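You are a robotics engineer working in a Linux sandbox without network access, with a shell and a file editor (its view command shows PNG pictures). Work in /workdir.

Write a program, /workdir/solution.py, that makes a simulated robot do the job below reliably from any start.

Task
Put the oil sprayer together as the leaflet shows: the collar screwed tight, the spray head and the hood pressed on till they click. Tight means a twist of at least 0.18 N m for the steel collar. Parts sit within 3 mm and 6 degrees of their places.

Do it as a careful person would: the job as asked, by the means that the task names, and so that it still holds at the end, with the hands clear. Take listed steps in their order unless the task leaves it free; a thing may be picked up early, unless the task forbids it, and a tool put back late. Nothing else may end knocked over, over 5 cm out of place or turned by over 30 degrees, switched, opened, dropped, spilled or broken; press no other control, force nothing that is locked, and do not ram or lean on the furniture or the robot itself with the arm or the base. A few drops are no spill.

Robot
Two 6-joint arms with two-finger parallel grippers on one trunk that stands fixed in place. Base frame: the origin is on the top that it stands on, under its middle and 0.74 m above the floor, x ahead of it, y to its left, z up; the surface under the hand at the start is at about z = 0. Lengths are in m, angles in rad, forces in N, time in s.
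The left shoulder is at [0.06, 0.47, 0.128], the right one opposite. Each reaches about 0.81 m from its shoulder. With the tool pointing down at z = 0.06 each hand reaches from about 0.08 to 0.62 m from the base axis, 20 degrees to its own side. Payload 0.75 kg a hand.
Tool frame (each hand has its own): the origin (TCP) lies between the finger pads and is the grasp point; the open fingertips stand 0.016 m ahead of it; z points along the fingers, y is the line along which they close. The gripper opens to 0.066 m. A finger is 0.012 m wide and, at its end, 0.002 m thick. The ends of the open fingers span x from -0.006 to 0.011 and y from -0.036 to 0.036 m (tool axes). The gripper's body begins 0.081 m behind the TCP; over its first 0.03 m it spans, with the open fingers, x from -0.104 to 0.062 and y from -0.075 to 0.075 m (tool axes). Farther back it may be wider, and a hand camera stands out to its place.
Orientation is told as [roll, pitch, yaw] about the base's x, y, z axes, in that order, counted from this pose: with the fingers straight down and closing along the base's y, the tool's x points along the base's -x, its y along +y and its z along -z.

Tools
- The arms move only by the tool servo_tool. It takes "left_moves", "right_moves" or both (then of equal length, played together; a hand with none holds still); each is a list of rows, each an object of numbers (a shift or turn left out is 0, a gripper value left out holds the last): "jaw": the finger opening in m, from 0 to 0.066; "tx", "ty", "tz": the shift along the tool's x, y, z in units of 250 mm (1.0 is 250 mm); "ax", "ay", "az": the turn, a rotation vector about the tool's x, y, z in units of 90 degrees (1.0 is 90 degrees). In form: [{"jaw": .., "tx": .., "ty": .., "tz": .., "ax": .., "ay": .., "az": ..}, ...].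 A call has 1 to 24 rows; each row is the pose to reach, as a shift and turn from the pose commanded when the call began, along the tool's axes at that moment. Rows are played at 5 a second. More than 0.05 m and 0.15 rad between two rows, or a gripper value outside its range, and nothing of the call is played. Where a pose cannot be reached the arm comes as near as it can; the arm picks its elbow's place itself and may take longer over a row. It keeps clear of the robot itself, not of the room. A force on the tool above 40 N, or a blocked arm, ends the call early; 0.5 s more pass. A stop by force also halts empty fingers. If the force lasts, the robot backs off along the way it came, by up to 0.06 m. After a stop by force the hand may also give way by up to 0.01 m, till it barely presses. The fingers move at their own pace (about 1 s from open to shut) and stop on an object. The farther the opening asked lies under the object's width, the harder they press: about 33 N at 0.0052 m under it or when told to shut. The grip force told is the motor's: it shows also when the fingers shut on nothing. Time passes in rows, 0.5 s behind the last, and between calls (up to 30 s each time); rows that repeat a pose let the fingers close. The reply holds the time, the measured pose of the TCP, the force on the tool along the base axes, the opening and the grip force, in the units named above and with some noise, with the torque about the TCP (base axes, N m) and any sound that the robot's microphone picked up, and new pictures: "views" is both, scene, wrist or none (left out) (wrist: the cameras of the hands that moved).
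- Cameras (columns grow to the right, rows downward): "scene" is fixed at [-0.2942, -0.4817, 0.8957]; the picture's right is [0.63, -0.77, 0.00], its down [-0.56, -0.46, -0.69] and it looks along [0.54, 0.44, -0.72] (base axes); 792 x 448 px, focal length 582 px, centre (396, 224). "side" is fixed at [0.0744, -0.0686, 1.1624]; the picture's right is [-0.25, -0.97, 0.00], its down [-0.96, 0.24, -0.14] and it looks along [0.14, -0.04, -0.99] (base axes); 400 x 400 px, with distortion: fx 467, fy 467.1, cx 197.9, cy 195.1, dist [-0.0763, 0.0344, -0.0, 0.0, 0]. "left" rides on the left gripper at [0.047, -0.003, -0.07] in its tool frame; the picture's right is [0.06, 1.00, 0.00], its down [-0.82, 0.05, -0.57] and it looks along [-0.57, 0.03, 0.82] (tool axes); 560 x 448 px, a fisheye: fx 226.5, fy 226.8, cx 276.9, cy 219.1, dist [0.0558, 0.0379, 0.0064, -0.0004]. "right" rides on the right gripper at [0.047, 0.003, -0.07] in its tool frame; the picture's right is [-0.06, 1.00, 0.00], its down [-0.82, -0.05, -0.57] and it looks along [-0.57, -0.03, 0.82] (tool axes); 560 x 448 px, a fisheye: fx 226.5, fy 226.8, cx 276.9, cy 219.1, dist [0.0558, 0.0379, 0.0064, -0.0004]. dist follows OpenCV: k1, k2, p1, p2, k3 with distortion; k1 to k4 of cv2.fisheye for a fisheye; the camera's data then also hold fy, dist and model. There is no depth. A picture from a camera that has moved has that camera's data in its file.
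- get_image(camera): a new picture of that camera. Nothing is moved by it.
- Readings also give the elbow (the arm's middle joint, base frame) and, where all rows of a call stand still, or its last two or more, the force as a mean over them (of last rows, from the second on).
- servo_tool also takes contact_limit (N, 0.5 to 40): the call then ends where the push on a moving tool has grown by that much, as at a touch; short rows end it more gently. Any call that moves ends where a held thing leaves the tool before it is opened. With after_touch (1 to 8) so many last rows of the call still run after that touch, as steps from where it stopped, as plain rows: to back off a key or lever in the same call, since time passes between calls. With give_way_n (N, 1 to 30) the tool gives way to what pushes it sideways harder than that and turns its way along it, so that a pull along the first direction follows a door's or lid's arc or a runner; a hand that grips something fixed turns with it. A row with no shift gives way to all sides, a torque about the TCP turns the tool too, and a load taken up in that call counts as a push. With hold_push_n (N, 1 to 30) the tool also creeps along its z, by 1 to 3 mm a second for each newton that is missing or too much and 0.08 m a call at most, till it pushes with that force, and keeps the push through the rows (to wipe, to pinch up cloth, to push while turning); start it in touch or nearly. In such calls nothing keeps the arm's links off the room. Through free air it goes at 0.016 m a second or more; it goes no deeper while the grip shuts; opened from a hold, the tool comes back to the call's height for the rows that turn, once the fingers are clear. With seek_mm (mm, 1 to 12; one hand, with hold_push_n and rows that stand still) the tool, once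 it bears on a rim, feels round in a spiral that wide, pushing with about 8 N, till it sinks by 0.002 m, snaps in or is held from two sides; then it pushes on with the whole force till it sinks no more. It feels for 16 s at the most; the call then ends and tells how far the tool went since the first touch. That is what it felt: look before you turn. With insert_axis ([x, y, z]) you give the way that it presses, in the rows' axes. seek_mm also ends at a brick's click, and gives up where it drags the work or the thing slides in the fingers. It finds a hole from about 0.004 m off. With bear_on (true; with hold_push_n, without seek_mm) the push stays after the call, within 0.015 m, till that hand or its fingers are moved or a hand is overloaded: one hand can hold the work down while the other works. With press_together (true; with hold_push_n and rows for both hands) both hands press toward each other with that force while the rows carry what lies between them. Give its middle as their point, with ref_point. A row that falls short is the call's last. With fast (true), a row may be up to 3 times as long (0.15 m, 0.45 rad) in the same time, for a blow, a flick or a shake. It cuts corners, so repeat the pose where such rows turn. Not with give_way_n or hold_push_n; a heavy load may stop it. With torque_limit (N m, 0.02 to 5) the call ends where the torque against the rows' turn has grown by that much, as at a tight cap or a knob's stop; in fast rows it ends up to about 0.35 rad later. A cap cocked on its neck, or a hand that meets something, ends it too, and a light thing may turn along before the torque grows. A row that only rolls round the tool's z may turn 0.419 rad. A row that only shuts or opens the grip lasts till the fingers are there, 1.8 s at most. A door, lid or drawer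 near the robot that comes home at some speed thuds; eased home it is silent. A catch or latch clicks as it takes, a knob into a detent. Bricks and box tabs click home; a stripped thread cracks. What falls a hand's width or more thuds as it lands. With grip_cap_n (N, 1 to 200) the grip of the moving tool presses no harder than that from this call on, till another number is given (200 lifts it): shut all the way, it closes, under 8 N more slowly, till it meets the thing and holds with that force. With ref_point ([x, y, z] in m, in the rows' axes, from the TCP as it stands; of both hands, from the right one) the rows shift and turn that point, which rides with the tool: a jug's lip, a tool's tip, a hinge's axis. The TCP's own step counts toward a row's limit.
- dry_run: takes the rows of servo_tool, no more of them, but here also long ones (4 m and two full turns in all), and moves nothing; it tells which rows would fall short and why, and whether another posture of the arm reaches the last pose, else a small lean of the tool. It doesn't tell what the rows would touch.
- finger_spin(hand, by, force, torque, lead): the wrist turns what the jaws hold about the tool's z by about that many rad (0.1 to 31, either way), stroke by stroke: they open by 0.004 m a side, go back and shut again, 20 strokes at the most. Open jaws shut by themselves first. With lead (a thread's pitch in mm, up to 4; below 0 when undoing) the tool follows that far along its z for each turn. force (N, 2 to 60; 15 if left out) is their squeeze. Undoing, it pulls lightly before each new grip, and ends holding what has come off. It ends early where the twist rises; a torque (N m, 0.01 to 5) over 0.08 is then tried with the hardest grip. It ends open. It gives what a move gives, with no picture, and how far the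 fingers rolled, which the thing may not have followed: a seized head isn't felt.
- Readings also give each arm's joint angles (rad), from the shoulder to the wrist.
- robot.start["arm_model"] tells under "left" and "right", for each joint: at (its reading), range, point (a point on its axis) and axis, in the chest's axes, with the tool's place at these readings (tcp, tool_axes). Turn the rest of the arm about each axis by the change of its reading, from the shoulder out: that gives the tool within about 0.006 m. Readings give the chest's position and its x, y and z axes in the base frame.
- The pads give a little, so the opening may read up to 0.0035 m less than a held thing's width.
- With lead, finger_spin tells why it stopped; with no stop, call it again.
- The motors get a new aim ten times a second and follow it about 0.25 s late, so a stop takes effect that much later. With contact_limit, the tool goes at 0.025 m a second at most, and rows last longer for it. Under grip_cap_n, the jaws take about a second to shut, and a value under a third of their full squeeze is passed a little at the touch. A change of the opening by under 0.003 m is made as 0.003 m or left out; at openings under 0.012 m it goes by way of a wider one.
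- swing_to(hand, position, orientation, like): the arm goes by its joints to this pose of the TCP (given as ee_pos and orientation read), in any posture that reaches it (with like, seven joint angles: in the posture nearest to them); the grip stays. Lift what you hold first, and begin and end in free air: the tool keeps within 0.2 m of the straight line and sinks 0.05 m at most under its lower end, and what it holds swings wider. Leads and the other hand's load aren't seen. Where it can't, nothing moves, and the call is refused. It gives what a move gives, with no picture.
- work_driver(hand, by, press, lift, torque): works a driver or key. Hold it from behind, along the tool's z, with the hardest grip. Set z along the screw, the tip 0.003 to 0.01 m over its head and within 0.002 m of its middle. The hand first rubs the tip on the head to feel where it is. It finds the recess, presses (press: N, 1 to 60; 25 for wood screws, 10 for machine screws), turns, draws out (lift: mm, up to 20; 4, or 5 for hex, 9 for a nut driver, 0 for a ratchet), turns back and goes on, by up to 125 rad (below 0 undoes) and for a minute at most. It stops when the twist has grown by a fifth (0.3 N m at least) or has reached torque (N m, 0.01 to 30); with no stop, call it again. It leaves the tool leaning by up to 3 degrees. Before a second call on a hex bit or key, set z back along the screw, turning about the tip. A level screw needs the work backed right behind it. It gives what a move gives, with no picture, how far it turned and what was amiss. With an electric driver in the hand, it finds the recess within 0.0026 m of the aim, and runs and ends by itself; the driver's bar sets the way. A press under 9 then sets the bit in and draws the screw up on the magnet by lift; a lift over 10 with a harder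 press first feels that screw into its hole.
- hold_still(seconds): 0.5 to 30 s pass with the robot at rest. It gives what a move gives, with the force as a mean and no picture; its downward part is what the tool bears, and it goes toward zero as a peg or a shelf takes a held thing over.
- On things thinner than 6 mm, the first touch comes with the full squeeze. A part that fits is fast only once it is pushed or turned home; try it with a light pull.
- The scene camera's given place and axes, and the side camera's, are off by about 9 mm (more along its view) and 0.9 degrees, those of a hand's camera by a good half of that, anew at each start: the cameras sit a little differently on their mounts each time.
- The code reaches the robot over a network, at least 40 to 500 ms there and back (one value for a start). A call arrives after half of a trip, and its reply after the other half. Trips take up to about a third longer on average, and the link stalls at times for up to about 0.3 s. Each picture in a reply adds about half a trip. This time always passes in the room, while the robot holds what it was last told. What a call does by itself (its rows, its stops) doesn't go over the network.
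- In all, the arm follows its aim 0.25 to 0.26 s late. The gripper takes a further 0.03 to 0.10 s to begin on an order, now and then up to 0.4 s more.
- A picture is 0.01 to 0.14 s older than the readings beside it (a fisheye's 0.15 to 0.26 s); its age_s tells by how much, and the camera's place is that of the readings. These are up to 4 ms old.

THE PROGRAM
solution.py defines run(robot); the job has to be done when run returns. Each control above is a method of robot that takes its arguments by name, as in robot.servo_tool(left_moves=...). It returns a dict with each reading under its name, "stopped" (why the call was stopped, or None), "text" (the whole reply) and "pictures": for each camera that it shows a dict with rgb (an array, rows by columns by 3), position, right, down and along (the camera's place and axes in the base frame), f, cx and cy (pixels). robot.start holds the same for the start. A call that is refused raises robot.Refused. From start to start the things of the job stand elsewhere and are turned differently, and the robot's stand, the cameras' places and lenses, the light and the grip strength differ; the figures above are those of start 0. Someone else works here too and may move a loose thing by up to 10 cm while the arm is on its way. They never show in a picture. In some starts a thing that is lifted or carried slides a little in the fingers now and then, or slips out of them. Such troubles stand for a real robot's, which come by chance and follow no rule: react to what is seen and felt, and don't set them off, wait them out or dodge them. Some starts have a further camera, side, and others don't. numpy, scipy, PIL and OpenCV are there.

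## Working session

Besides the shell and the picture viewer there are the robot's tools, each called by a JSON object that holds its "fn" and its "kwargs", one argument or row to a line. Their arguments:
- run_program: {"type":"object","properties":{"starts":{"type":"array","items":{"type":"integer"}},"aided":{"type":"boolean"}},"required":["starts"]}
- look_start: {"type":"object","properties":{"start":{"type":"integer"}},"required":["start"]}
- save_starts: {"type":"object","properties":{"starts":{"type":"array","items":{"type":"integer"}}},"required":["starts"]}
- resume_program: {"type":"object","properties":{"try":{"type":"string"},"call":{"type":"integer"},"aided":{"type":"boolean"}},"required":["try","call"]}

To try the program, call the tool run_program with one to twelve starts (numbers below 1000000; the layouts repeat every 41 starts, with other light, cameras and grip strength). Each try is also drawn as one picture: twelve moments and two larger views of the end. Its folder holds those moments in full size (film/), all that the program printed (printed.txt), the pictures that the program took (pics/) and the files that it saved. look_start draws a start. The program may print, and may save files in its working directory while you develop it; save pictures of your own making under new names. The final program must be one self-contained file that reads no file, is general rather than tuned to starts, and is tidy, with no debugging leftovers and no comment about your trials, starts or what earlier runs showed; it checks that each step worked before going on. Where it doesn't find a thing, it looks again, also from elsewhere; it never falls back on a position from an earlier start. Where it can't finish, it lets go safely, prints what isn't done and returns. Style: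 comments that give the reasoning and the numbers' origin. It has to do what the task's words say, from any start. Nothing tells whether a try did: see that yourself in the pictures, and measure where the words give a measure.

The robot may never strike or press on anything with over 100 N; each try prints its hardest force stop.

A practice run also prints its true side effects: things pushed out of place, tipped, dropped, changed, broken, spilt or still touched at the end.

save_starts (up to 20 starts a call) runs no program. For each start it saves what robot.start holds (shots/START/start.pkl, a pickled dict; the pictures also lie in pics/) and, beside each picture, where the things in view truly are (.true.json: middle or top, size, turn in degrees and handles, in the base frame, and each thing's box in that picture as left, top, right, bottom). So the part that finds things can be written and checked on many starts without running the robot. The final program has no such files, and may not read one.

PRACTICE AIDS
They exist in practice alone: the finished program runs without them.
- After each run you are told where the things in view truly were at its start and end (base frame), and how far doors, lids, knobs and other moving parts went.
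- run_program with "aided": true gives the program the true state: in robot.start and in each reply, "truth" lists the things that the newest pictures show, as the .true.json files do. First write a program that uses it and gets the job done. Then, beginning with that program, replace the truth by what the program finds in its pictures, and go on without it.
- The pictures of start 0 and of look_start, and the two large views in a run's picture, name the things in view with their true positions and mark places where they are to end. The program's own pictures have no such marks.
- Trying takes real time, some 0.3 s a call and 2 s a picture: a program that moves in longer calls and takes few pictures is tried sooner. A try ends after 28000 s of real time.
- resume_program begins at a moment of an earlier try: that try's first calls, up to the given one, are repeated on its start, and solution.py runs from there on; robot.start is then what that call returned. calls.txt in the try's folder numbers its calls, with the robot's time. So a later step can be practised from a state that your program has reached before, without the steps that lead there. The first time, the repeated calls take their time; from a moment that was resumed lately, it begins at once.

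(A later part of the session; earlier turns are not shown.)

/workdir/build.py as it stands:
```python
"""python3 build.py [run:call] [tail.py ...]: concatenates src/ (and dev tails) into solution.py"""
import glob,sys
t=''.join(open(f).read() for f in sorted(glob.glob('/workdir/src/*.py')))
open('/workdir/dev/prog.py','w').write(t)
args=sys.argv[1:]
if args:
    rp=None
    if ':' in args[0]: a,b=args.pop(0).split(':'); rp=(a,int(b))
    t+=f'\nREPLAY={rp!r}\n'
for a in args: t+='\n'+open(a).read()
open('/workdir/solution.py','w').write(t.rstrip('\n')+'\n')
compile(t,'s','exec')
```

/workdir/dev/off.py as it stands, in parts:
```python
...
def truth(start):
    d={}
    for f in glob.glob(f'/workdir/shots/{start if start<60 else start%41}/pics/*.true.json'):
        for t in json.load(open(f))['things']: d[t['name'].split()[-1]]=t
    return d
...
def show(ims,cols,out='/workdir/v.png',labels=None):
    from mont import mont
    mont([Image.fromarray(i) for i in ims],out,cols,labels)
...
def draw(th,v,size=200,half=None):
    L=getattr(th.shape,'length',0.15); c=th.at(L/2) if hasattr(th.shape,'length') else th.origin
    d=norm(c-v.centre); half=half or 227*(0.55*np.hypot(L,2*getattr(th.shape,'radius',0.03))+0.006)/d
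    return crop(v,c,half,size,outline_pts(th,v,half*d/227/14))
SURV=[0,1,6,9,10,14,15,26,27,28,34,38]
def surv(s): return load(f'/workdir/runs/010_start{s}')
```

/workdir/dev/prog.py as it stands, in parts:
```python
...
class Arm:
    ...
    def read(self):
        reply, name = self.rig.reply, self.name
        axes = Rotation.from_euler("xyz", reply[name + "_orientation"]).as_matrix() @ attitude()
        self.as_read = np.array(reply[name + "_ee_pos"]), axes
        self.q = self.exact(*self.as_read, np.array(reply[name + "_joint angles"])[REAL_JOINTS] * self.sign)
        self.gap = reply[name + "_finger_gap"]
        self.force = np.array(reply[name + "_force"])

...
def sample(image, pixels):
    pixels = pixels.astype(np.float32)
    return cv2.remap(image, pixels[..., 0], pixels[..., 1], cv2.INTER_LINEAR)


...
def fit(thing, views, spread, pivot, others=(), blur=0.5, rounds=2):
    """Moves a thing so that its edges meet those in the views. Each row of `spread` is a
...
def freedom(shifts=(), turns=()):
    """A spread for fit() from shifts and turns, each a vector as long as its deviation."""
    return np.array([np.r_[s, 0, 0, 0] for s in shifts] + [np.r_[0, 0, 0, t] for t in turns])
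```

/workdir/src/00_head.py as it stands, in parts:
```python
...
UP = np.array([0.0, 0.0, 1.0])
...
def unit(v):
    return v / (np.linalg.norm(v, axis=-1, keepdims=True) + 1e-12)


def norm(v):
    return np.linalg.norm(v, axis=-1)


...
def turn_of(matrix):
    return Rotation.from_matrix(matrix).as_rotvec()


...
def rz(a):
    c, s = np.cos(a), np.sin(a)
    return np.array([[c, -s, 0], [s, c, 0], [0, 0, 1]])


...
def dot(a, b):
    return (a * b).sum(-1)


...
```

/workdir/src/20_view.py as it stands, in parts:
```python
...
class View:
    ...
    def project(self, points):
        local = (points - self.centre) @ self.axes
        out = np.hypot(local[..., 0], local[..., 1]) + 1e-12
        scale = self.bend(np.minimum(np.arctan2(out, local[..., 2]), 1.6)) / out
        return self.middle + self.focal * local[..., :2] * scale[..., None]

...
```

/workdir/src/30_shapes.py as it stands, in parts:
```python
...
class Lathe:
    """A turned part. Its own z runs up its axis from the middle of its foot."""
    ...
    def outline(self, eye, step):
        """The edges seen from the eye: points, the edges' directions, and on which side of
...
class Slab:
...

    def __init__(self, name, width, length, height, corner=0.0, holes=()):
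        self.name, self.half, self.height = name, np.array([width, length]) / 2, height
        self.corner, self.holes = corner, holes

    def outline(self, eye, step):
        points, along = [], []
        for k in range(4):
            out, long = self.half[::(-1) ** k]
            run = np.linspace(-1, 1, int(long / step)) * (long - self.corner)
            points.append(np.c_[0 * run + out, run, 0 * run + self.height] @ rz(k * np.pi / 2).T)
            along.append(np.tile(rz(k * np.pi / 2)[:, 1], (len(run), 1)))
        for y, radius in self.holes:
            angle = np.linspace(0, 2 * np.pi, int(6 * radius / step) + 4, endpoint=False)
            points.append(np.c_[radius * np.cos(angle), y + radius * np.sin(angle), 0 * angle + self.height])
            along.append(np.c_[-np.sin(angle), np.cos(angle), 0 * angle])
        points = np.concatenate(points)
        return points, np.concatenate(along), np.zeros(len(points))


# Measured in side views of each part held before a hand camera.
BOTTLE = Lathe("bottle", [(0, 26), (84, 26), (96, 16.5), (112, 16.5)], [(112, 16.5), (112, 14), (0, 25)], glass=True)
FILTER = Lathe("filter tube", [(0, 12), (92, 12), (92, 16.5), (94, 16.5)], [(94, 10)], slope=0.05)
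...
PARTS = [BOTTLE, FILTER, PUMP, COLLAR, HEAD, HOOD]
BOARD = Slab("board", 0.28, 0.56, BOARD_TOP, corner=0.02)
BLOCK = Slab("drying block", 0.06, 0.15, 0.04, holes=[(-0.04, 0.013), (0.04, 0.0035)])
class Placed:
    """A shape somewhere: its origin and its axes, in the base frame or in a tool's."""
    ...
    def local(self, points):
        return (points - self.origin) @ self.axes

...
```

View /workdir/v.png

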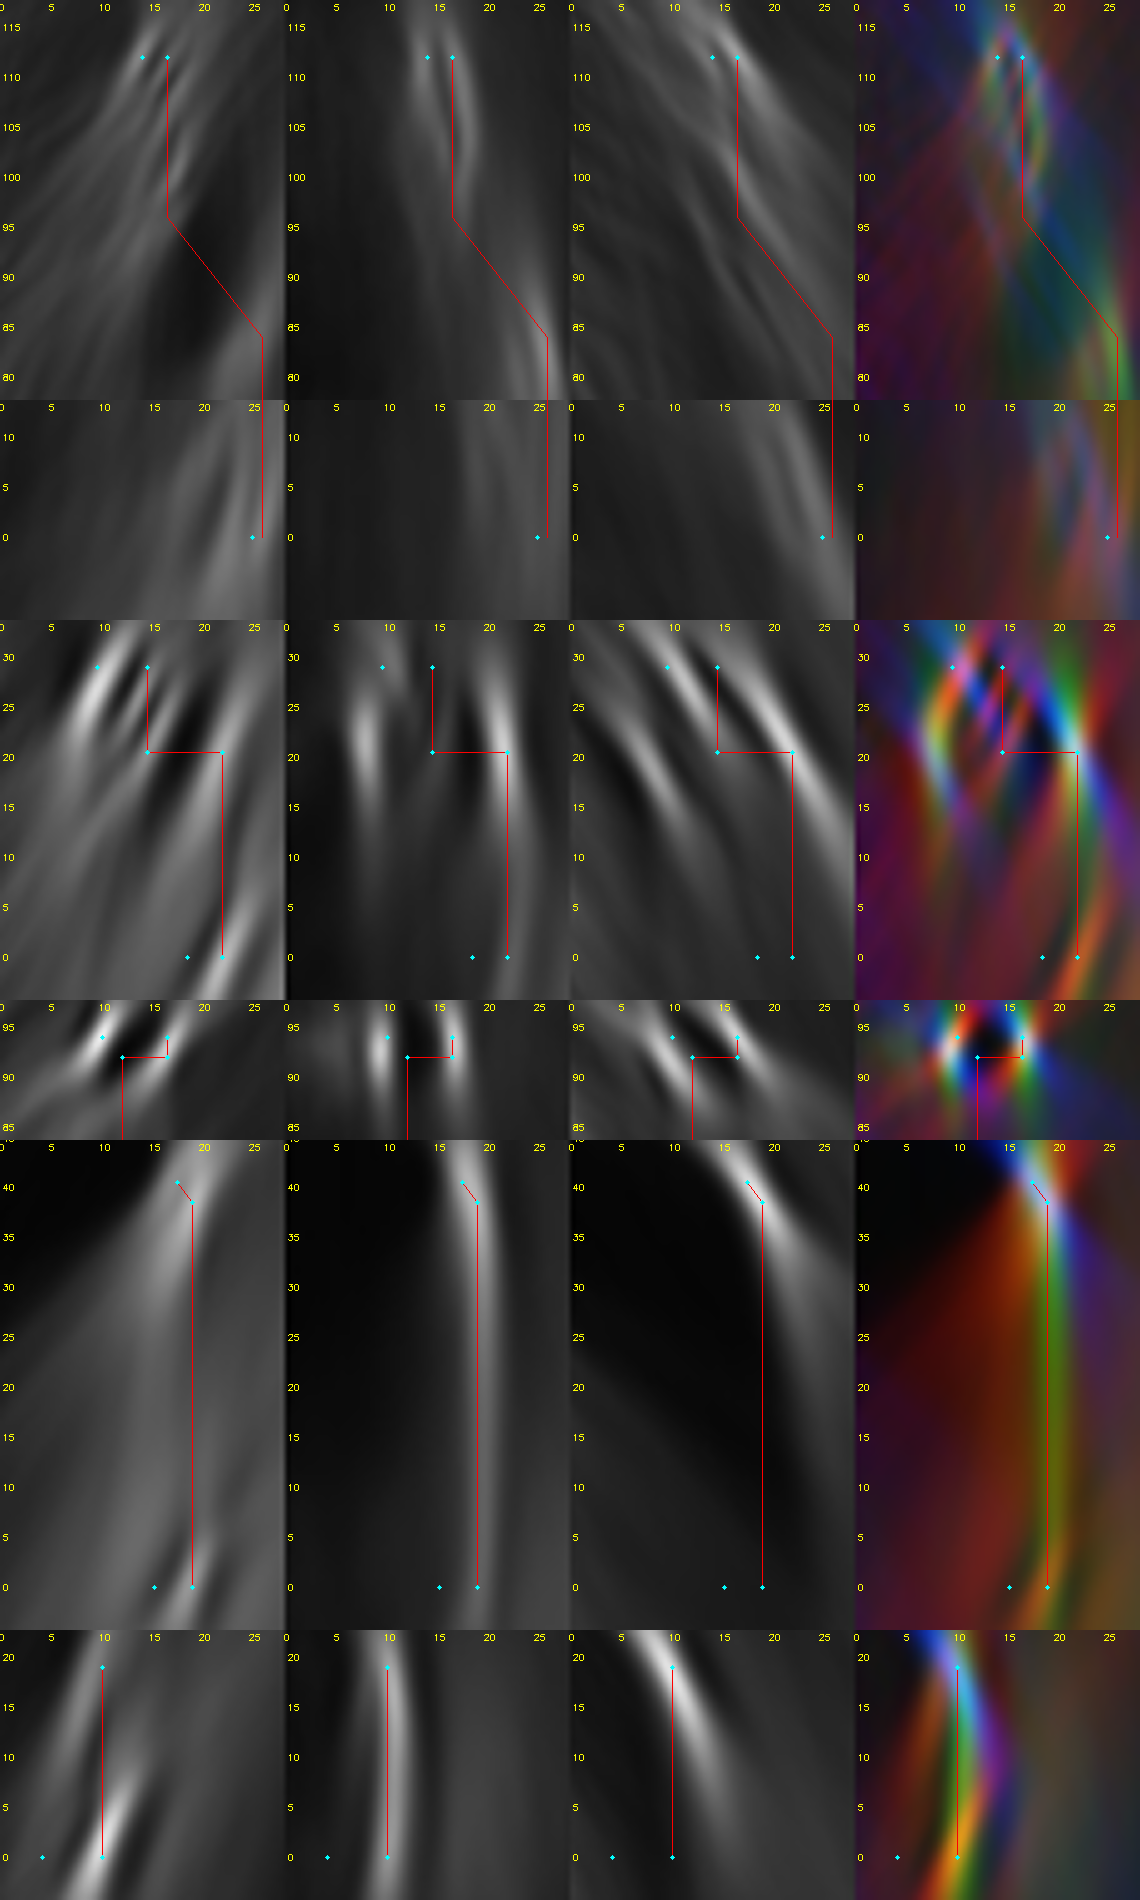

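```bash
cd /workdir && python3 - <<'EOF'
s=open('src/30_shapes.py').read()
a=s.index('BOTTLE = Lathe'); b=s.index('PARTS = ')
s=s[:a]+'''BOTTLE = Lathe("bottle", [(0, 26), (83, 26), (96, 17), (112, 17)],
               [(112, 16.5), (112, 14), (101, 17.5), (3, 23.3)], glass=True)
FILTER = Lathe("filter tube", [(0, 12), (92, 12), (92, 16.5), (94, 16.5)], [(93.5, 9.6)], slope=0.05)
PUMP = Lathe("pump", [(0, 2.5), (50, 2.5), (50, 3.5), (56, 8.2), (87, 8.2), (87, 16), (89.5, 16), (89.5, 8),
                      (105, 8), (105, 3.7), (117, 3.7)], slope=0.157)
COLLAR = Lathe("collar", [(0, 22), (20.5, 21.5), (20.5, 14.5), (29, 14.2)], [(29, 10.2), (0, 18.5)])
HEAD = Lathe("spray head", [(0, 10), (19, 9.8)], [(0, 4)])
HOOD = Lathe("hood", [(0, 19), (38.5, 19), (40.5, 17.5)], [(0, 15.2)])
'''+s[b:]
s=s.replace('''    def __init__(self, name, width, length, height, corner=0.0, holes=()):
        self.name, self.half, self.height = name, np.array([width, length]) / 2, height
        self.corner, self.holes = corner, holes
''','''    def __init__(self, name, width, length, height, corner=0.0, holes=(), pale=0):
        """corner: radius of its corners; pale: 1 if it is paler than what lies round it."""
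        self.name, self.half, self.height = name, np.array([width, length]) / 2, height
        self.corner, self.holes, self.pale = corner, holes, pale
''')
s=s.replace('''        points = np.concatenate(points)
        return points, np.concatenate(along), np.zeros(len(points))''','''        points = np.concatenate(points)
        return points, np.concatenate(along), np.full(len(points), self.pale)''')
s=s.replace("corner=0.02)","corner=0.02, pale=1)")
open('src/30_shapes.py','w').write(s)
EOF
cat > src/40_search.py <<'EOF'

# ---------------------------------------------------------------- searching the table

CELL = 0.003
GRID = np.stack(np.meshgrid(np.arange(-0.06, 0.6, CELL), np.arange(-0.48, 0.48, CELL), indexing="ij"), -1)


class Chart:
    """The edges in several views, laid over each other on level planes. Only what truly
    lies at a plane's height falls on the same cells in all of them."""

    PIXELS, SPAN = 480, 3.0       # each view is redrawn as if looking straight down, 56 degrees to a side

    def __init__(self, views):
        self.views, self.planes = views, {}
        self.fields = [self.field(view) for view in views]

    def field(self, view):
        """Per pixel: the edge's direction as a doubled angle, the way to the bluer side, and a weight."""
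        ticks = ((np.arange(self.PIXELS // 4) + 0.5) * 4 / self.PIXELS - 0.5) * self.SPAN
        rays = np.stack(np.broadcast_arrays(ticks[:, None], ticks[None], -1.0), -1)
        pixels = cv2.resize(view.project(view.centre + rays), (self.PIXELS, self.PIXELS))
        image = np.log(cv2.GaussianBlur(sample(view.rgb, pixels).astype(np.float32), (0, 0), 0.7) + 30)
        dx, dy = cv2.Scharr(image, -1, 0, 1) / 32, cv2.Scharr(image, -1, 1, 0) / 32
        xx, yy, xy = dot(dx, dx), dot(dy, dy), dot(dx, dy)
        blue = np.dstack([dx[..., 2] - dx[..., 0], dy[..., 2] - dy[..., 0]])
        weight = cv2.erode(sample(view.free, pixels), np.ones((3, 3))) * cv2.resize(norm(rays) ** -3, pixels.shape[:2])
        return np.float32(np.dstack([np.dstack([xx - yy, 2 * xy]) / (xx + yy + 0.03 ** 2)[..., None],
                                     blue / (norm(blue) + 0.02)[..., None]]) * weight[..., None]), np.float32(weight)

    def plane(self, height):
        level = round(height / 0.004)
        if level not in self.planes:
            total, weights = 0, 0.3
            for view, (field, weight) in zip(self.views, self.fields):
                scale = self.PIXELS / self.SPAN / max(view.centre[2] - level * 0.004, 0.03)
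                row, column = (GRID[0, 0] - view.centre[:2]) * scale + self.PIXELS / 2 - 0.5
                warp = np.array([[CELL * scale, 0, column], [0, CELL * scale, row]])
                how = dict(dsize=GRID.shape[1::-1], flags=cv2.INTER_LINEAR | cv2.WARP_INVERSE_MAP)
                total = total + cv2.warpAffine(cv2.blur(field, (3, 3)), warp, **how)
                weights = weights + cv2.warpAffine(weight, warp, **how)
            self.planes[level] = np.ascontiguousarray((total / weights[..., None]).transpose(2, 0, 1))
        return self.planes[level]

    def match(self, thing):
        """How well the outline of a thing at x = y = 0, seen from above, suits each cell."""
        eye = np.array([0.0, 0.001, 0.3])
        size = max(getattr(thing.shape, "half", [0.0]))
        points, along, inside = thing.shape.outline(thing.local(eye), 0.005 + size / 15)
        points, along = thing.origin + points @ thing.axes.T, along @ thing.axes.T
        level = np.abs(along[:, 2]) < 0.6
        score = np.zeros(GRID.shape[:2], np.float32)
        for point, (x, y), side in zip(points[level], unit(along[level, :2]), inside[level]):
            kernel = np.float32([y * y - x * x, -2 * x * y, -side * y, side * x])
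            i, j = np.round(point[:2] / CELL).astype(int)
            score += np.roll(np.tensordot(kernel, self.plane(point[2]), 1), (-i, -j), (0, 1))
        return score / level.sum()

    def peaks(self, things, allowed, count):
        """The best places for any of these things, 2 cm or more apart."""
        scores = np.array([self.match(thing) for thing in things])
        best, found = np.where(allowed, scores.max(0), -1), []
        for _ in range(count):
            cell = np.unravel_index(best.argmax(), best.shape)
            if best[cell] > 0:
                thing = things[scores[:, cell[0], cell[1]].argmax()]
                found.append(Placed(thing.shape, thing.origin + np.r_[GRID[cell], 0], thing.axes, best[cell]))
            best[norm(GRID - GRID[cell]) < 0.02] = -1
        return found


def nearest_views(views, point, count=8):
    merit = [sample(view.free, view.project(point)[None, None])[0, 0] / norm(view.centre - point) for view in views]
    return [views[k] for k in np.argsort(merit)[::-1][:count] if merit[k] > 0]

EOF
python3 build.py; cat > dev/a7.py <<'EOF'
from off import *
import time
ims=[]
for s in SURV:
    rig,views,pts=surv(s); T=truth(s); t0=time.time()
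    ch=Chart(views); t1=time.time()
    b=ch.peaks([Placed(BOARD,np.zeros(3),rz(a)) for a in np.arange(-0.24,0.25,0.02)],np.ones(GRID.shape[:2],bool),2); q=[round(float(x.quality),2) for x in b]
    bf=fit(b[0],views,freedom(np.diag([0.004,0.004,0.003]),np.diag([0.01,0.01,0.015])),b[0].origin); t2=time.time()
    k=ch.peaks([Placed(BLOCK,0.012*UP,rz(a)) for a in np.arange(0,2*np.pi,0.1)],np.ones(GRID.shape[:2],bool),2); qk=[round(float(x.quality),2) for x in k]
    kf=fit(k[0],nearest_views(views,k[0].origin+0.04*UP),freedom(np.diag([0.004,0.004,0.003]),[0.06*UP]),k[0].origin); t3=time.time()
    P=pts[(pts[:,2]>0.03)&(pts[:,2]<0.26)&(np.abs(pts[:,1])<0.4)&(pts[:,0]>0.3)&(pts[:,0]<0.75)]
    d=P[:,0]-0.364*P[:,2]; m=d[np.argmax([(np.abs(d-x)<0.008).sum() for x in d])]; I=np.abs(d-m)<0.012
    for _ in range(3):
        co=np.linalg.lstsq(np.c_[np.ones(I.sum()),P[I,1:]],P[I,0],rcond=None)[0]; I=np.abs(P[:,0]-np.c_[np.ones(len(P)),P[:,1:]]@co)<0.005
    print(s,'board',q,np.round(bf.origin*1000,1),np.round(turn_of(bf.axes)*1000),round(bf.quality,2),T.get('board',{}).get('centre'),'block',qk,np.round(kf.origin*1000,1),np.round(turn_of(kf.axes),2)[2],round(kf.quality,2),'leaf',I.sum(),len(P),co.round(3),T.get('leaflet',{}).get('centre'),np.round([t1-t0,t2-t1,t3-t2],1))
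    if s in(0,15,26): 
        ims+=[draw(kf,v,400) for v in nearest_views(views,kf.origin+0.04*UP,2)]+[draw(bf,views[i],400,280) for i in(4,16)]
show(ims,4)
EOF
cd dev && python3 a7.py
```

```text
0 board [1.36, 0.89] [247.7 -39.4   1.4] [ 2. -4. -2.] 0.73 None block [0.5, 0.33] [247.5 125.   14.6] 0.0 0.38 leaf 1352 1587 [0.41  0.019 0.552] None [1.  0.3 0.4]
1 board [1.13, 0.79] [344.5  -5.5  -2.8] [  2.   4. -32.] 0.68 [0.342, -0.005, 0.006] block [0.52, 0.31] [349.1 158.8  11.2] -0.03 0.45 leaf 418 572 [ 0.522 -0.     0.578] [0.618, 0.034, 0.133] [0.9 0.4 0.3]
6 board [1.29, 0.82] [303.6   4.7   0.2] [ 2. -3. 18.] 0.69 [0.308, 0.0, 0.006] block [0.52, 0.3] [300.1 169.8  13.6] 0.02 0.43 leaf 725 910 [ 0.457 -0.018  0.576] [0.563, 0.0, 0.133] [0.9 0.4 0.4]
9 board [1.23, 0.8] [207.7  -2.3  -1.4] [-4. -4. -5.] 0.74 [0.208, 0.0, 0.006] block [0.48, 0.32] [208.1 163.4  10.9] -0.01 0.43 leaf 1325 1429 [ 0.376 -0.028  0.568] [0.477, -0.05, 0.133] [0.8 0.4 0.3]
10 board [1.23, 0.76] [202.1   0.2  -1.9] [-1.  5. -2.] 0.74 [0.208, 0.0, 0.006] block [0.48, 0.32] [202.8 165.6  10.7] -0.0 0.39 leaf 1332 1402 [0.369 0.002 0.59 ] [0.473, 0.027, 0.133] [0.8 0.4 0.7]
14 board [1.28, 0.82] [199.5 -20.4  -0.8] [ 0. -7.  8.] 0.74 None block [0.57, 0.35] [198.3 144.7  12.5] 0.01 0.43 leaf 1386 1482 [ 0.365 -0.007  0.573] None [1.  0.5 0.8]
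15 board [1.35, 0.85] [307.2   1.2  -1.3] [-2. -1.  1.] 0.72 [0.308, 0.0, 0.006] block [0.58, 0.32] [306.5 164.9  12.1] 0.0 0.43 leaf 882 1103 [0.462 0.017 0.582] [0.565, 0.027, 0.133] [0.9 0.4 0.4]
26 board [1.33, 0.86] [351.7 -73.8  -1.1] [4. 1. 2.] 0.72 [0.351, -0.07, 0.006] block [0.58, 0.33] [350.8  91.5  12.5] 0.0 0.4 leaf 744 984 [0.521 0.044 0.583] [0.62, -0.019, 0.133] [0.8 0.4 0.5]
27 board [1.27, 0.8] [366.3   0.3  -1. ] [-1.  5. -3.] 0.75 [0.358, 0.0, 0.006] block [0.54, 0.33] [367.  165.6  11.6] -0.0 0.44 leaf 596 760 [ 0.53  -0.02   0.578] [0.618, 0.046, 0.133] [0.8 0.4 0.4]
28 board [1.0, 0.64] [261.1  -0.9  -3.8] [-2.  9. -2.] 0.72 [0.258, 0.0, 0.006] block [0.51, 0.32] [261.9 165.    9. ] -0.01 0.4 leaf 809 926 [0.42  0.003 0.589] [0.513, 0.0, 0.133] [0.8 0.4 0.6]
34 board [1.24, 0.8] [ 256.3 -102.     0.9] [-1. -6. -0.] 0.74 None block [0.56, 0.34] [255.5  63.3  13.9] -0.0 0.43 leaf 1264 1449 [0.413 0.011 0.571] None [0.8 0.3 0.4]
38 board [1.18, 0.74] [255.3  -1.1  -0.5] [-1. -2. 27.] 0.69 [0.255, -0.002, 0.006] block [0.58, 0.35] [250.7 164.2  12.8] 0.03 0.48 leaf 1204 1315 [0.426 0.017 0.575] [0.526, 0.012, 0.133] [0.9 0.4 0.5]
```

View /workdir/v.png

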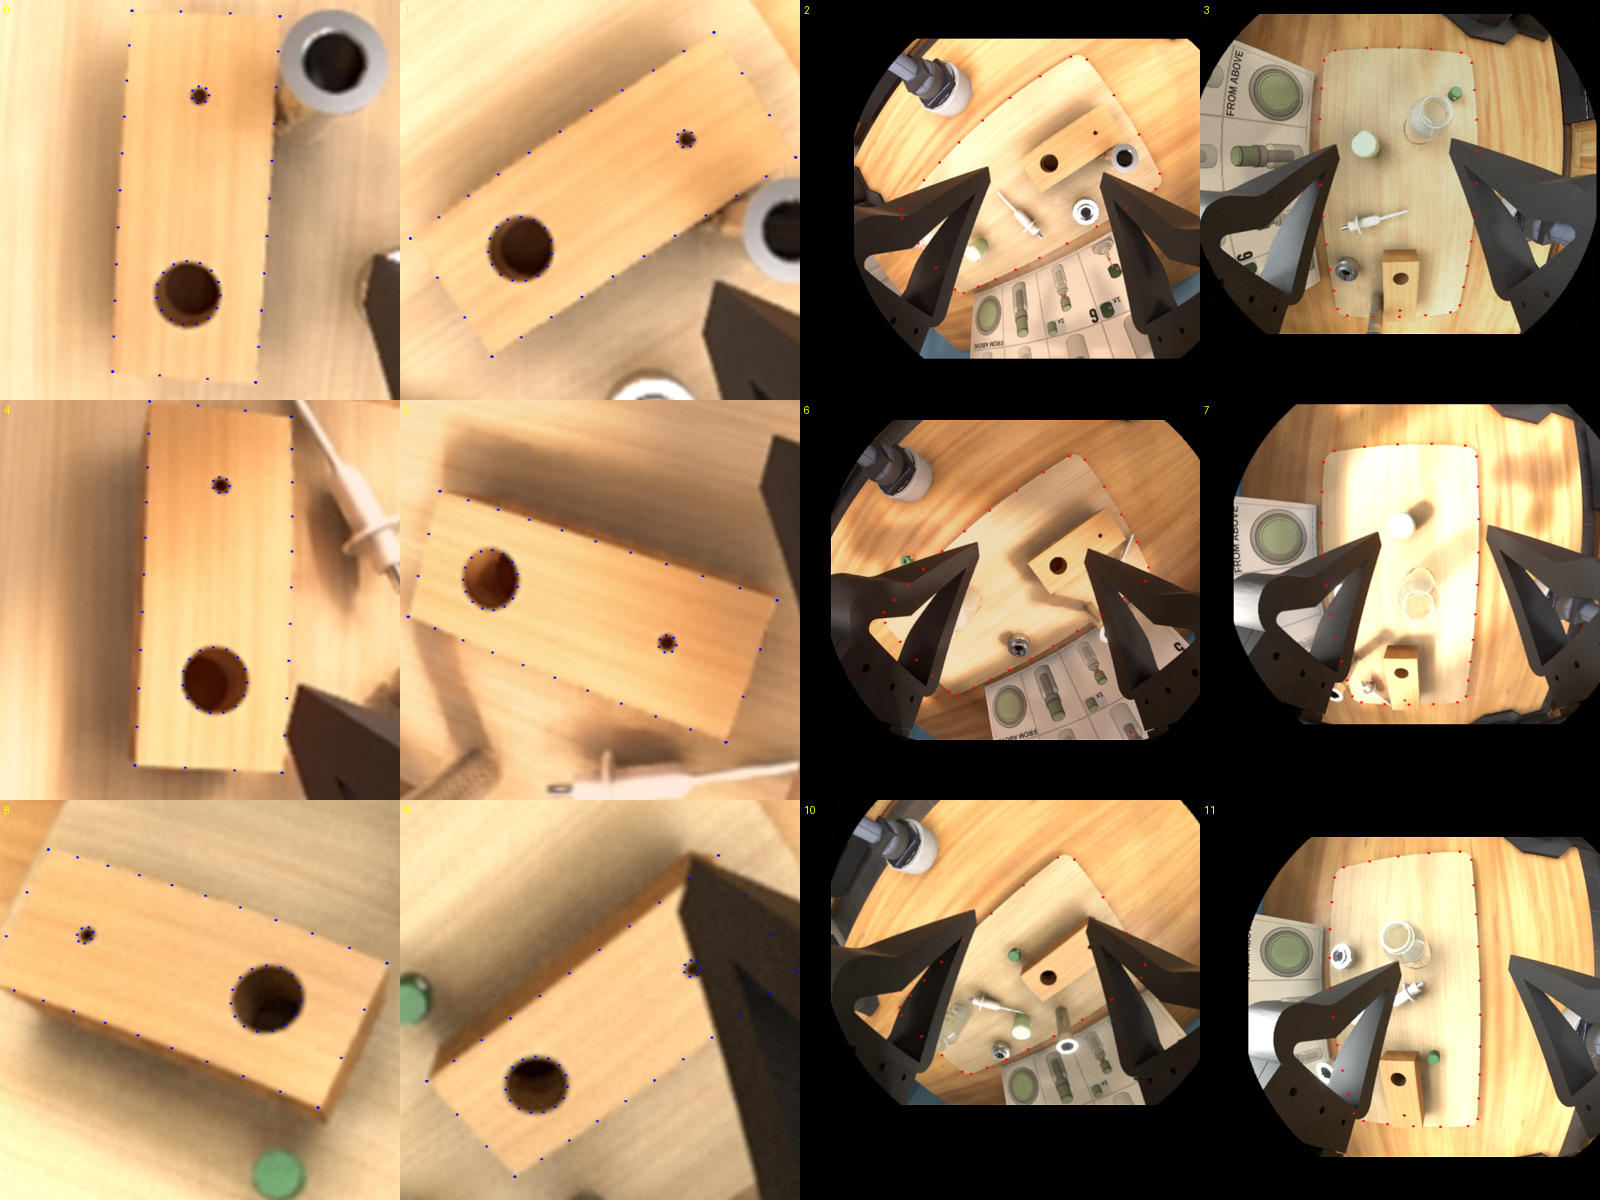

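```bash
cd /workdir && ls . src dev && cat src/00_head.py src/10_arm.py
```

```text
.:
build.py
dev
lay.py
mont.py
pics
runs
shots
solution.py
src
start0
v.png
v2.png

dev:
__pycache__
a1.py
a2.py
a3.py
a4.py
a5.py
a6.py
a7.py
base.py
cal.py
cam.py
fits.pkl
kin.py
m0.pkl
m16.pkl
m8.pkl
off.py
p0.pkl
p16.pkl
p8.pkl
plot.py
prog.py
rec.py
sfm0.py
sfm1.py
sfm2.py
t1.py
t2.py
t3.py
t_survey.py
t_util.py

src:
00_head.py
10_arm.py
20_view.py
30_shapes.py
35_fit.py
40_search.py
"""Puts the oil sprayer together: filter tube, pump, collar, spray head, hood."""
from functools import cached_property

import cv2
import numpy as np
from scipy.spatial.transform import Rotation

UP = np.array([0.0, 0.0, 1.0])


class Trouble(Exception):
    """A step did not work out."""


# ---------------------------------------------------------------- small maths

def unit(v):
    return v / (np.linalg.norm(v, axis=-1, keepdims=True) + 1e-12)


def norm(v):
    return np.linalg.norm(v, axis=-1)


def turn(vector):
    """Rotation matrix of a rotation vector."""
    return cv2.Rodrigues(np.asarray(vector, float))[0]


def turn_of(matrix):
    return Rotation.from_matrix(matrix).as_rotvec()


def rx(a):
    c, s = np.cos(a), np.sin(a)
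    return np.array([[1, 0, 0], [0, c, -s], [0, s, c]])


def ry(a):
    c, s = np.cos(a), np.sin(a)
    return np.array([[c, 0, s], [0, 1, 0], [-s, 0, c]])


def rz(a):
    c, s = np.cos(a), np.sin(a)
    return np.array([[c, -s, 0], [s, c, 0], [0, 0, 1]])


def cross(a, b):
    return np.stack([a[..., 1] * b[..., 2] - a[..., 2] * b[..., 1],
                     a[..., 2] * b[..., 0] - a[..., 0] * b[..., 2],
                     a[..., 0] * b[..., 1] - a[..., 1] * b[..., 0]], -1)


def dot(a, b):
    return (a * b).sum(-1)


def attitude(yaw=0.0, lean=0.0):
    """Tool axes. Without lean the fingers point down, and at yaw 0 the camera looks ahead.
    The lean is about the jaws' line; above 0 it raises the camera's side."""
    return rz(yaw) @ np.diag([-1.0, 1.0, -1.0]) @ ry(lean)


# ---------------------------------------------------------------- the arms

# Link lengths as robot.start["arm_model"] gives them: the elbow's set-off, upper arm,
# forearm, wrist to TCP. The three wrist axes meet in a point.
SET_OFF, UPPER_ARM, FOREARM, HAND = 0.0596, 0.3, 0.3, 0.1995
REAL_JOINTS = [0, 1, 3, 4, 5, 6]      # the readings' third joint is a dummy
OPEN = 0.066


class Arm:
    """One arm: what its motors read, where it truly is, and how to get it somewhere."""

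    def __init__(self, rig, name):
        self.rig, self.name = rig, name
        self.side = 1 if name == "left" else -1
        model = rig.reply["arm_model"][name]
        self.shoulder = np.add(model["point"][1], rig.reply["chest position"]).round(3)
        # The left arm's roll joints count the other way round.
        self.sign = np.array([-1, 1, 1, -1, 1, -1]) if name == "left" else np.ones(6)
        self.limit = np.abs(np.array(model["range"])[REAL_JOINTS]) * [-1, 1]
        self.limit[2, 0] *= -1
        # Found by calibrate(): six joint offsets, the camera's shift and turn on its
        # mount, and the give of shoulder, elbow and wrist per N m.
        self.errors = np.zeros(15)
        self.mount = None
        self.q = np.array(rig.reply[name + "_joint angles"])[REAL_JOINTS] * self.sign
        self.read()
        self.aim = self.q.copy()      # the joint angles last commanded
        self.load = None

    # -- kinematics

    def chain(self, q):
        """Shoulder, elbow and wrist, the joint axes, and the TCP's place and axes."""
        r0 = rz(q[0])
        r1 = r0 @ ry(q[1])
        r2 = r1 @ ry(q[2] - np.pi / 2)
        r3 = r2 @ rx(q[3])
        r4 = r3 @ ry(q[4])
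        elbow = self.shoulder + r1 @ [SET_OFF, 0, UPPER_ARM]
        wrist = elbow + FOREARM * r2[:, 0]
        axes = np.array([UP, r0[:, 1], r0[:, 1], r2[:, 0], r3[:, 1], r4[:, 0]])
        return elbow, wrist, axes, wrist + HAND * r4[:, 0], r4 @ rx(q[5]) @ ry(np.pi / 2)

    def inverse(self, place, axes, like):
        """Joint angles of a pose, with the wrist nearest to `like`; None beyond reach."""
        w = place - HAND * axes[:, 2] - self.shoulder
        out, far, bone = np.hypot(w[0], w[1]), norm(w), np.hypot(SET_OFF, UPPER_ARM)
        cosine = (far ** 2 + bone ** 2 - FOREARM ** 2) / (2 * far * bone)
        if cosine > 1:
            return None
        rise = np.arctan2(w[2], out) + np.arccos(cosine)
        q0, q1 = np.arctan2(w[1], w[0]), np.arctan2(UPPER_ARM, SET_OFF) - rise
        dip = -np.arctan2(w[2] - bone * np.sin(rise), out - bone * np.cos(rise))
        m = (rz(q0) @ ry(dip)).T @ axes @ ry(-np.pi / 2)
        both = [np.array([q0, q1, dip - q1 + np.pi / 2, np.arctan2(s * m[1, 0], -s * m[2, 0]),
                          s * np.arccos(np.clip(m[0, 0], -1, 1)),
                          np.arctan2(s * m[0, 1], s * m[0, 2])]) for s in (1, -1)]
        return min(both, key=lambda q: np.abs(q - like)[3:5].sum())

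    def weight_torque(self, q):
        """The arm's weight on its joints (N m), from rough link masses."""
        elbow, wrist, axes, place, _ = self.chain(q)
        origins = np.array([self.shoulder, self.shoulder, elbow, wrist, wrist, wrist])
        torque = np.zeros(6)
        for n, mass, centre in ((2, 0.8, (self.shoulder + elbow) / 2), (3, 0.75, (elbow + wrist) / 2),
                                (6, 0.9, 0.58 * wrist + 0.42 * place)):
            torque[:n] += dot(cross(centre - origins[:n], -9.81 * mass * UP), axes[:n])
        return torque

    def slip(self, torque, errors=None):
        """True joint angles less the read ones."""
        e = self.errors if errors is None else errors
        return e[:6] + np.array([0, e[12], e[13], 0, e[14], 0]) * torque

    def pose(self, q=None):
        """The TCP's true place and axes at these readings."""
        q = self.q if q is None else q
        return self.chain(q + self.slip(self.weight_torque(q)))[3:]

    def solve(self, place, axes, like=None, margin=0.04):
        """The readings at which the TCP truly has this pose; None if there are none."""
        q = self.inverse(place, axes, self.q if like is None else like)
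        if q is None:
            return None
        q = q - self.slip(self.weight_torque(q))
        inside = (q > self.limit[:, 0] + margin) & (q < self.limit[:, 1] - margin)
        return q if inside.all() else None

    # -- readings

    def read(self):
        reply, name = self.rig.reply, self.name
        axes = Rotation.from_euler("xyz", reply[name + "_orientation"]).as_matrix() @ attitude()
        self.as_read = np.array(reply[name + "_ee_pos"]), axes
        self.q = self.exact(*self.as_read, np.array(reply[name + "_joint angles"])[REAL_JOINTS] * self.sign)
        self.gap = reply[name + "_finger_gap"]
        self.force = np.array(reply[name + "_force"])

    def exact(self, place, axes, q):
        """Sharpens joint readings (1 mrad steps) by the TCP's pose (0.1 mm steps)."""
        elbow, wrist, joint_axes, now, now_axes = self.chain(q)
        origins = np.array([self.shoulder, self.shoulder, elbow, wrist, wrist, wrist])
        rows = np.vstack([cross(joint_axes, now - origins).T, 0.2 * joint_axes.T, 0.05 * np.eye(6)])
        miss = np.r_[place - now, 0.2 * turn_of(axes @ now_axes.T), np.zeros(6)]
        return q + np.linalg.lstsq(rows, miss, rcond=None)[0]

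    # -- moving

    def play(self, q):
        """How far each joint rests behind its command, from friction (rad). The
        shoulder's grows with its load."""
        return np.array([0.002, 0.003 + 0.0028 * self.weight_torque(q)[1], 0.007, 0.002, 0.004, 0.002])

    def rows(self, aims, jaw=None):
        """servo_tool rows for commanded joint angles."""
        start, start_axes = self.chain(self.aim)[3:]
        rows = []
        for aim in aims:
            place, axes = self.chain(aim)[3:]
            step = np.r_[start_axes.T @ (place - start) / 0.25, turn_of(start_axes.T @ axes) / (np.pi / 2)]
            rows.append(dict(zip(("tx", "ty", "tz", "ax", "ay", "az"), step.tolist())))
            if jaw is not None:
                rows[-1]["jaw"] = float(jaw)
        return rows

    def follow(self, path, jaw=None, rest=0, **options):
        """Takes the joints through the readings in `path`. Each command leads its joint
        by the joint's play, so that a joint that turns round does not stand idle.
        Tells whether a contact_limit ended the move; any other stop is a Trouble."""
        path = list(path) + [path[-1]] * rest
        for first in range(0, len(path), 24):
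            before, at, aim, aims = self.q, self.q, self.aim, []
            way = np.zeros(6)
            for q in path[first:first + 24]:
                moves = np.abs(q - at) > 0.0012
                way = np.where(moves, np.sign(q - at), way)
                aim = np.where(way != 0, q + way * self.play(q), aim)
                at = np.where(moves, q, at)
                aims.append(aim)
            stop = self.servo(self.rows(aims, jaw), **options)
            if stop:
                if "contact_limit" in options and "left the tool" not in stop and "out of reach" not in stop:
                    return True
                raise Trouble(f"the {self.name} arm was stopped: {stop}")
            # The command is not reported and drifts; a joint that has moved tells where it is.
            went = (np.abs(self.q - before) > 0.003) & (way != 0)
            play = self.play(self.q)
            told = np.where(went, self.q + way * play, np.clip(aim, self.q - play, self.q + play))
            self.aim = aim + 0.8 * (told - aim)
        return False

    def servo(self, rows, **options):
        """Plays rows; tells why they fell short, if they did."""
        reply = self.rig.call("servo_tool", **{self.name + "_moves": rows}, **options)
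        stop = reply["stopped"] or ("out of reach" if "out of reach" in reply["text"] else None)
        if stop:
            self.aim = self.q.copy()
        return stop

    def line_path(self, place, axes, step=0.025, start=None):
        """Readings along a straight line to a true pose; None where the arm cannot follow."""
        q = self.q if start is None else start
        here, here_axes = self.pose(q)
        swing = turn_of(axes @ here_axes.T)
        count = int(max(norm(place - here) / step, norm(swing) / 0.1)) + 1
        path = []
        for share in np.arange(1, count + 1) / count:
            last, q = q, self.solve(here + share * (place - here), turn(share * swing) @ here_axes, q)
            if q is None or np.abs(q - last).max() > 0.35:
                return None
            path.append(q)
        return path

    def joint_path(self, goal, start=None):
        """Readings along a straight line in joint angles, within a row's limits."""
        start = self.q if start is None else start
        poses = [self.chain(start + share * (goal - start))[3:] for share in np.linspace(0, 1, 9)]
        pace = max(max(norm(b[0] - a[0]) / 0.025, norm(turn_of(a[1].T @ b[1])) / 0.11)
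                   for a, b in zip(poses, poses[1:]))
        count = int(8 * pace) + 1
        return [start + (goal - start) * k / count for k in range(1, count + 1)]

    def line(self, place, axes, step=0.025, **options):
        path = self.line_path(place, axes, step)
        if path is None:
            raise Trouble(f"the {self.name} arm cannot follow the line")
        return self.follow(path, **options)

    def miss(self, place, axes, point=np.zeros(3)):
        """How far a point that rides with the tool is from where this pose would put it."""
        now, now_axes = self.pose()
        return place + axes @ point - now - now_axes @ point

    def settle(self, place, axes, point=np.zeros(3), within=0.0007, tries=6):
        """Corrects until the readings agree with the pose; each move scatters by 0.5 mm."""
        for _ in range(tries):
            if norm(self.miss(place, axes, point)) < within and norm(turn_of(axes @ self.pose()[1].T)) < 0.015:
                break
            self.line(place, axes, rest=1)

    def jaws(self, gap, **options):
        self.servo([dict(jaw=float(gap))] * 4, **options)

    def look(self):
        """A picture from this hand. It is up to 0.26 s old, so the arm must have been at rest."""
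        return View(self, self.rig.call("get_image", camera=self.name)["pictures"][self.name])


class Rig:
    """The robot, with its last reply."""

    def __init__(self, robot):
        self.robot, self.reply = robot, robot.start
        self.arms = [Arm(self, "left"), Arm(self, "right")]

    def call(self, tool, **arguments):
        reply = getattr(self.robot, tool)(**arguments)
        if "left_ee_pos" in reply:
            self.reply = reply
            for arm in self.arms:
                arm.read()
        return reply

    def other(self, arm):
        return self.arms[arm is self.arms[0]]
```

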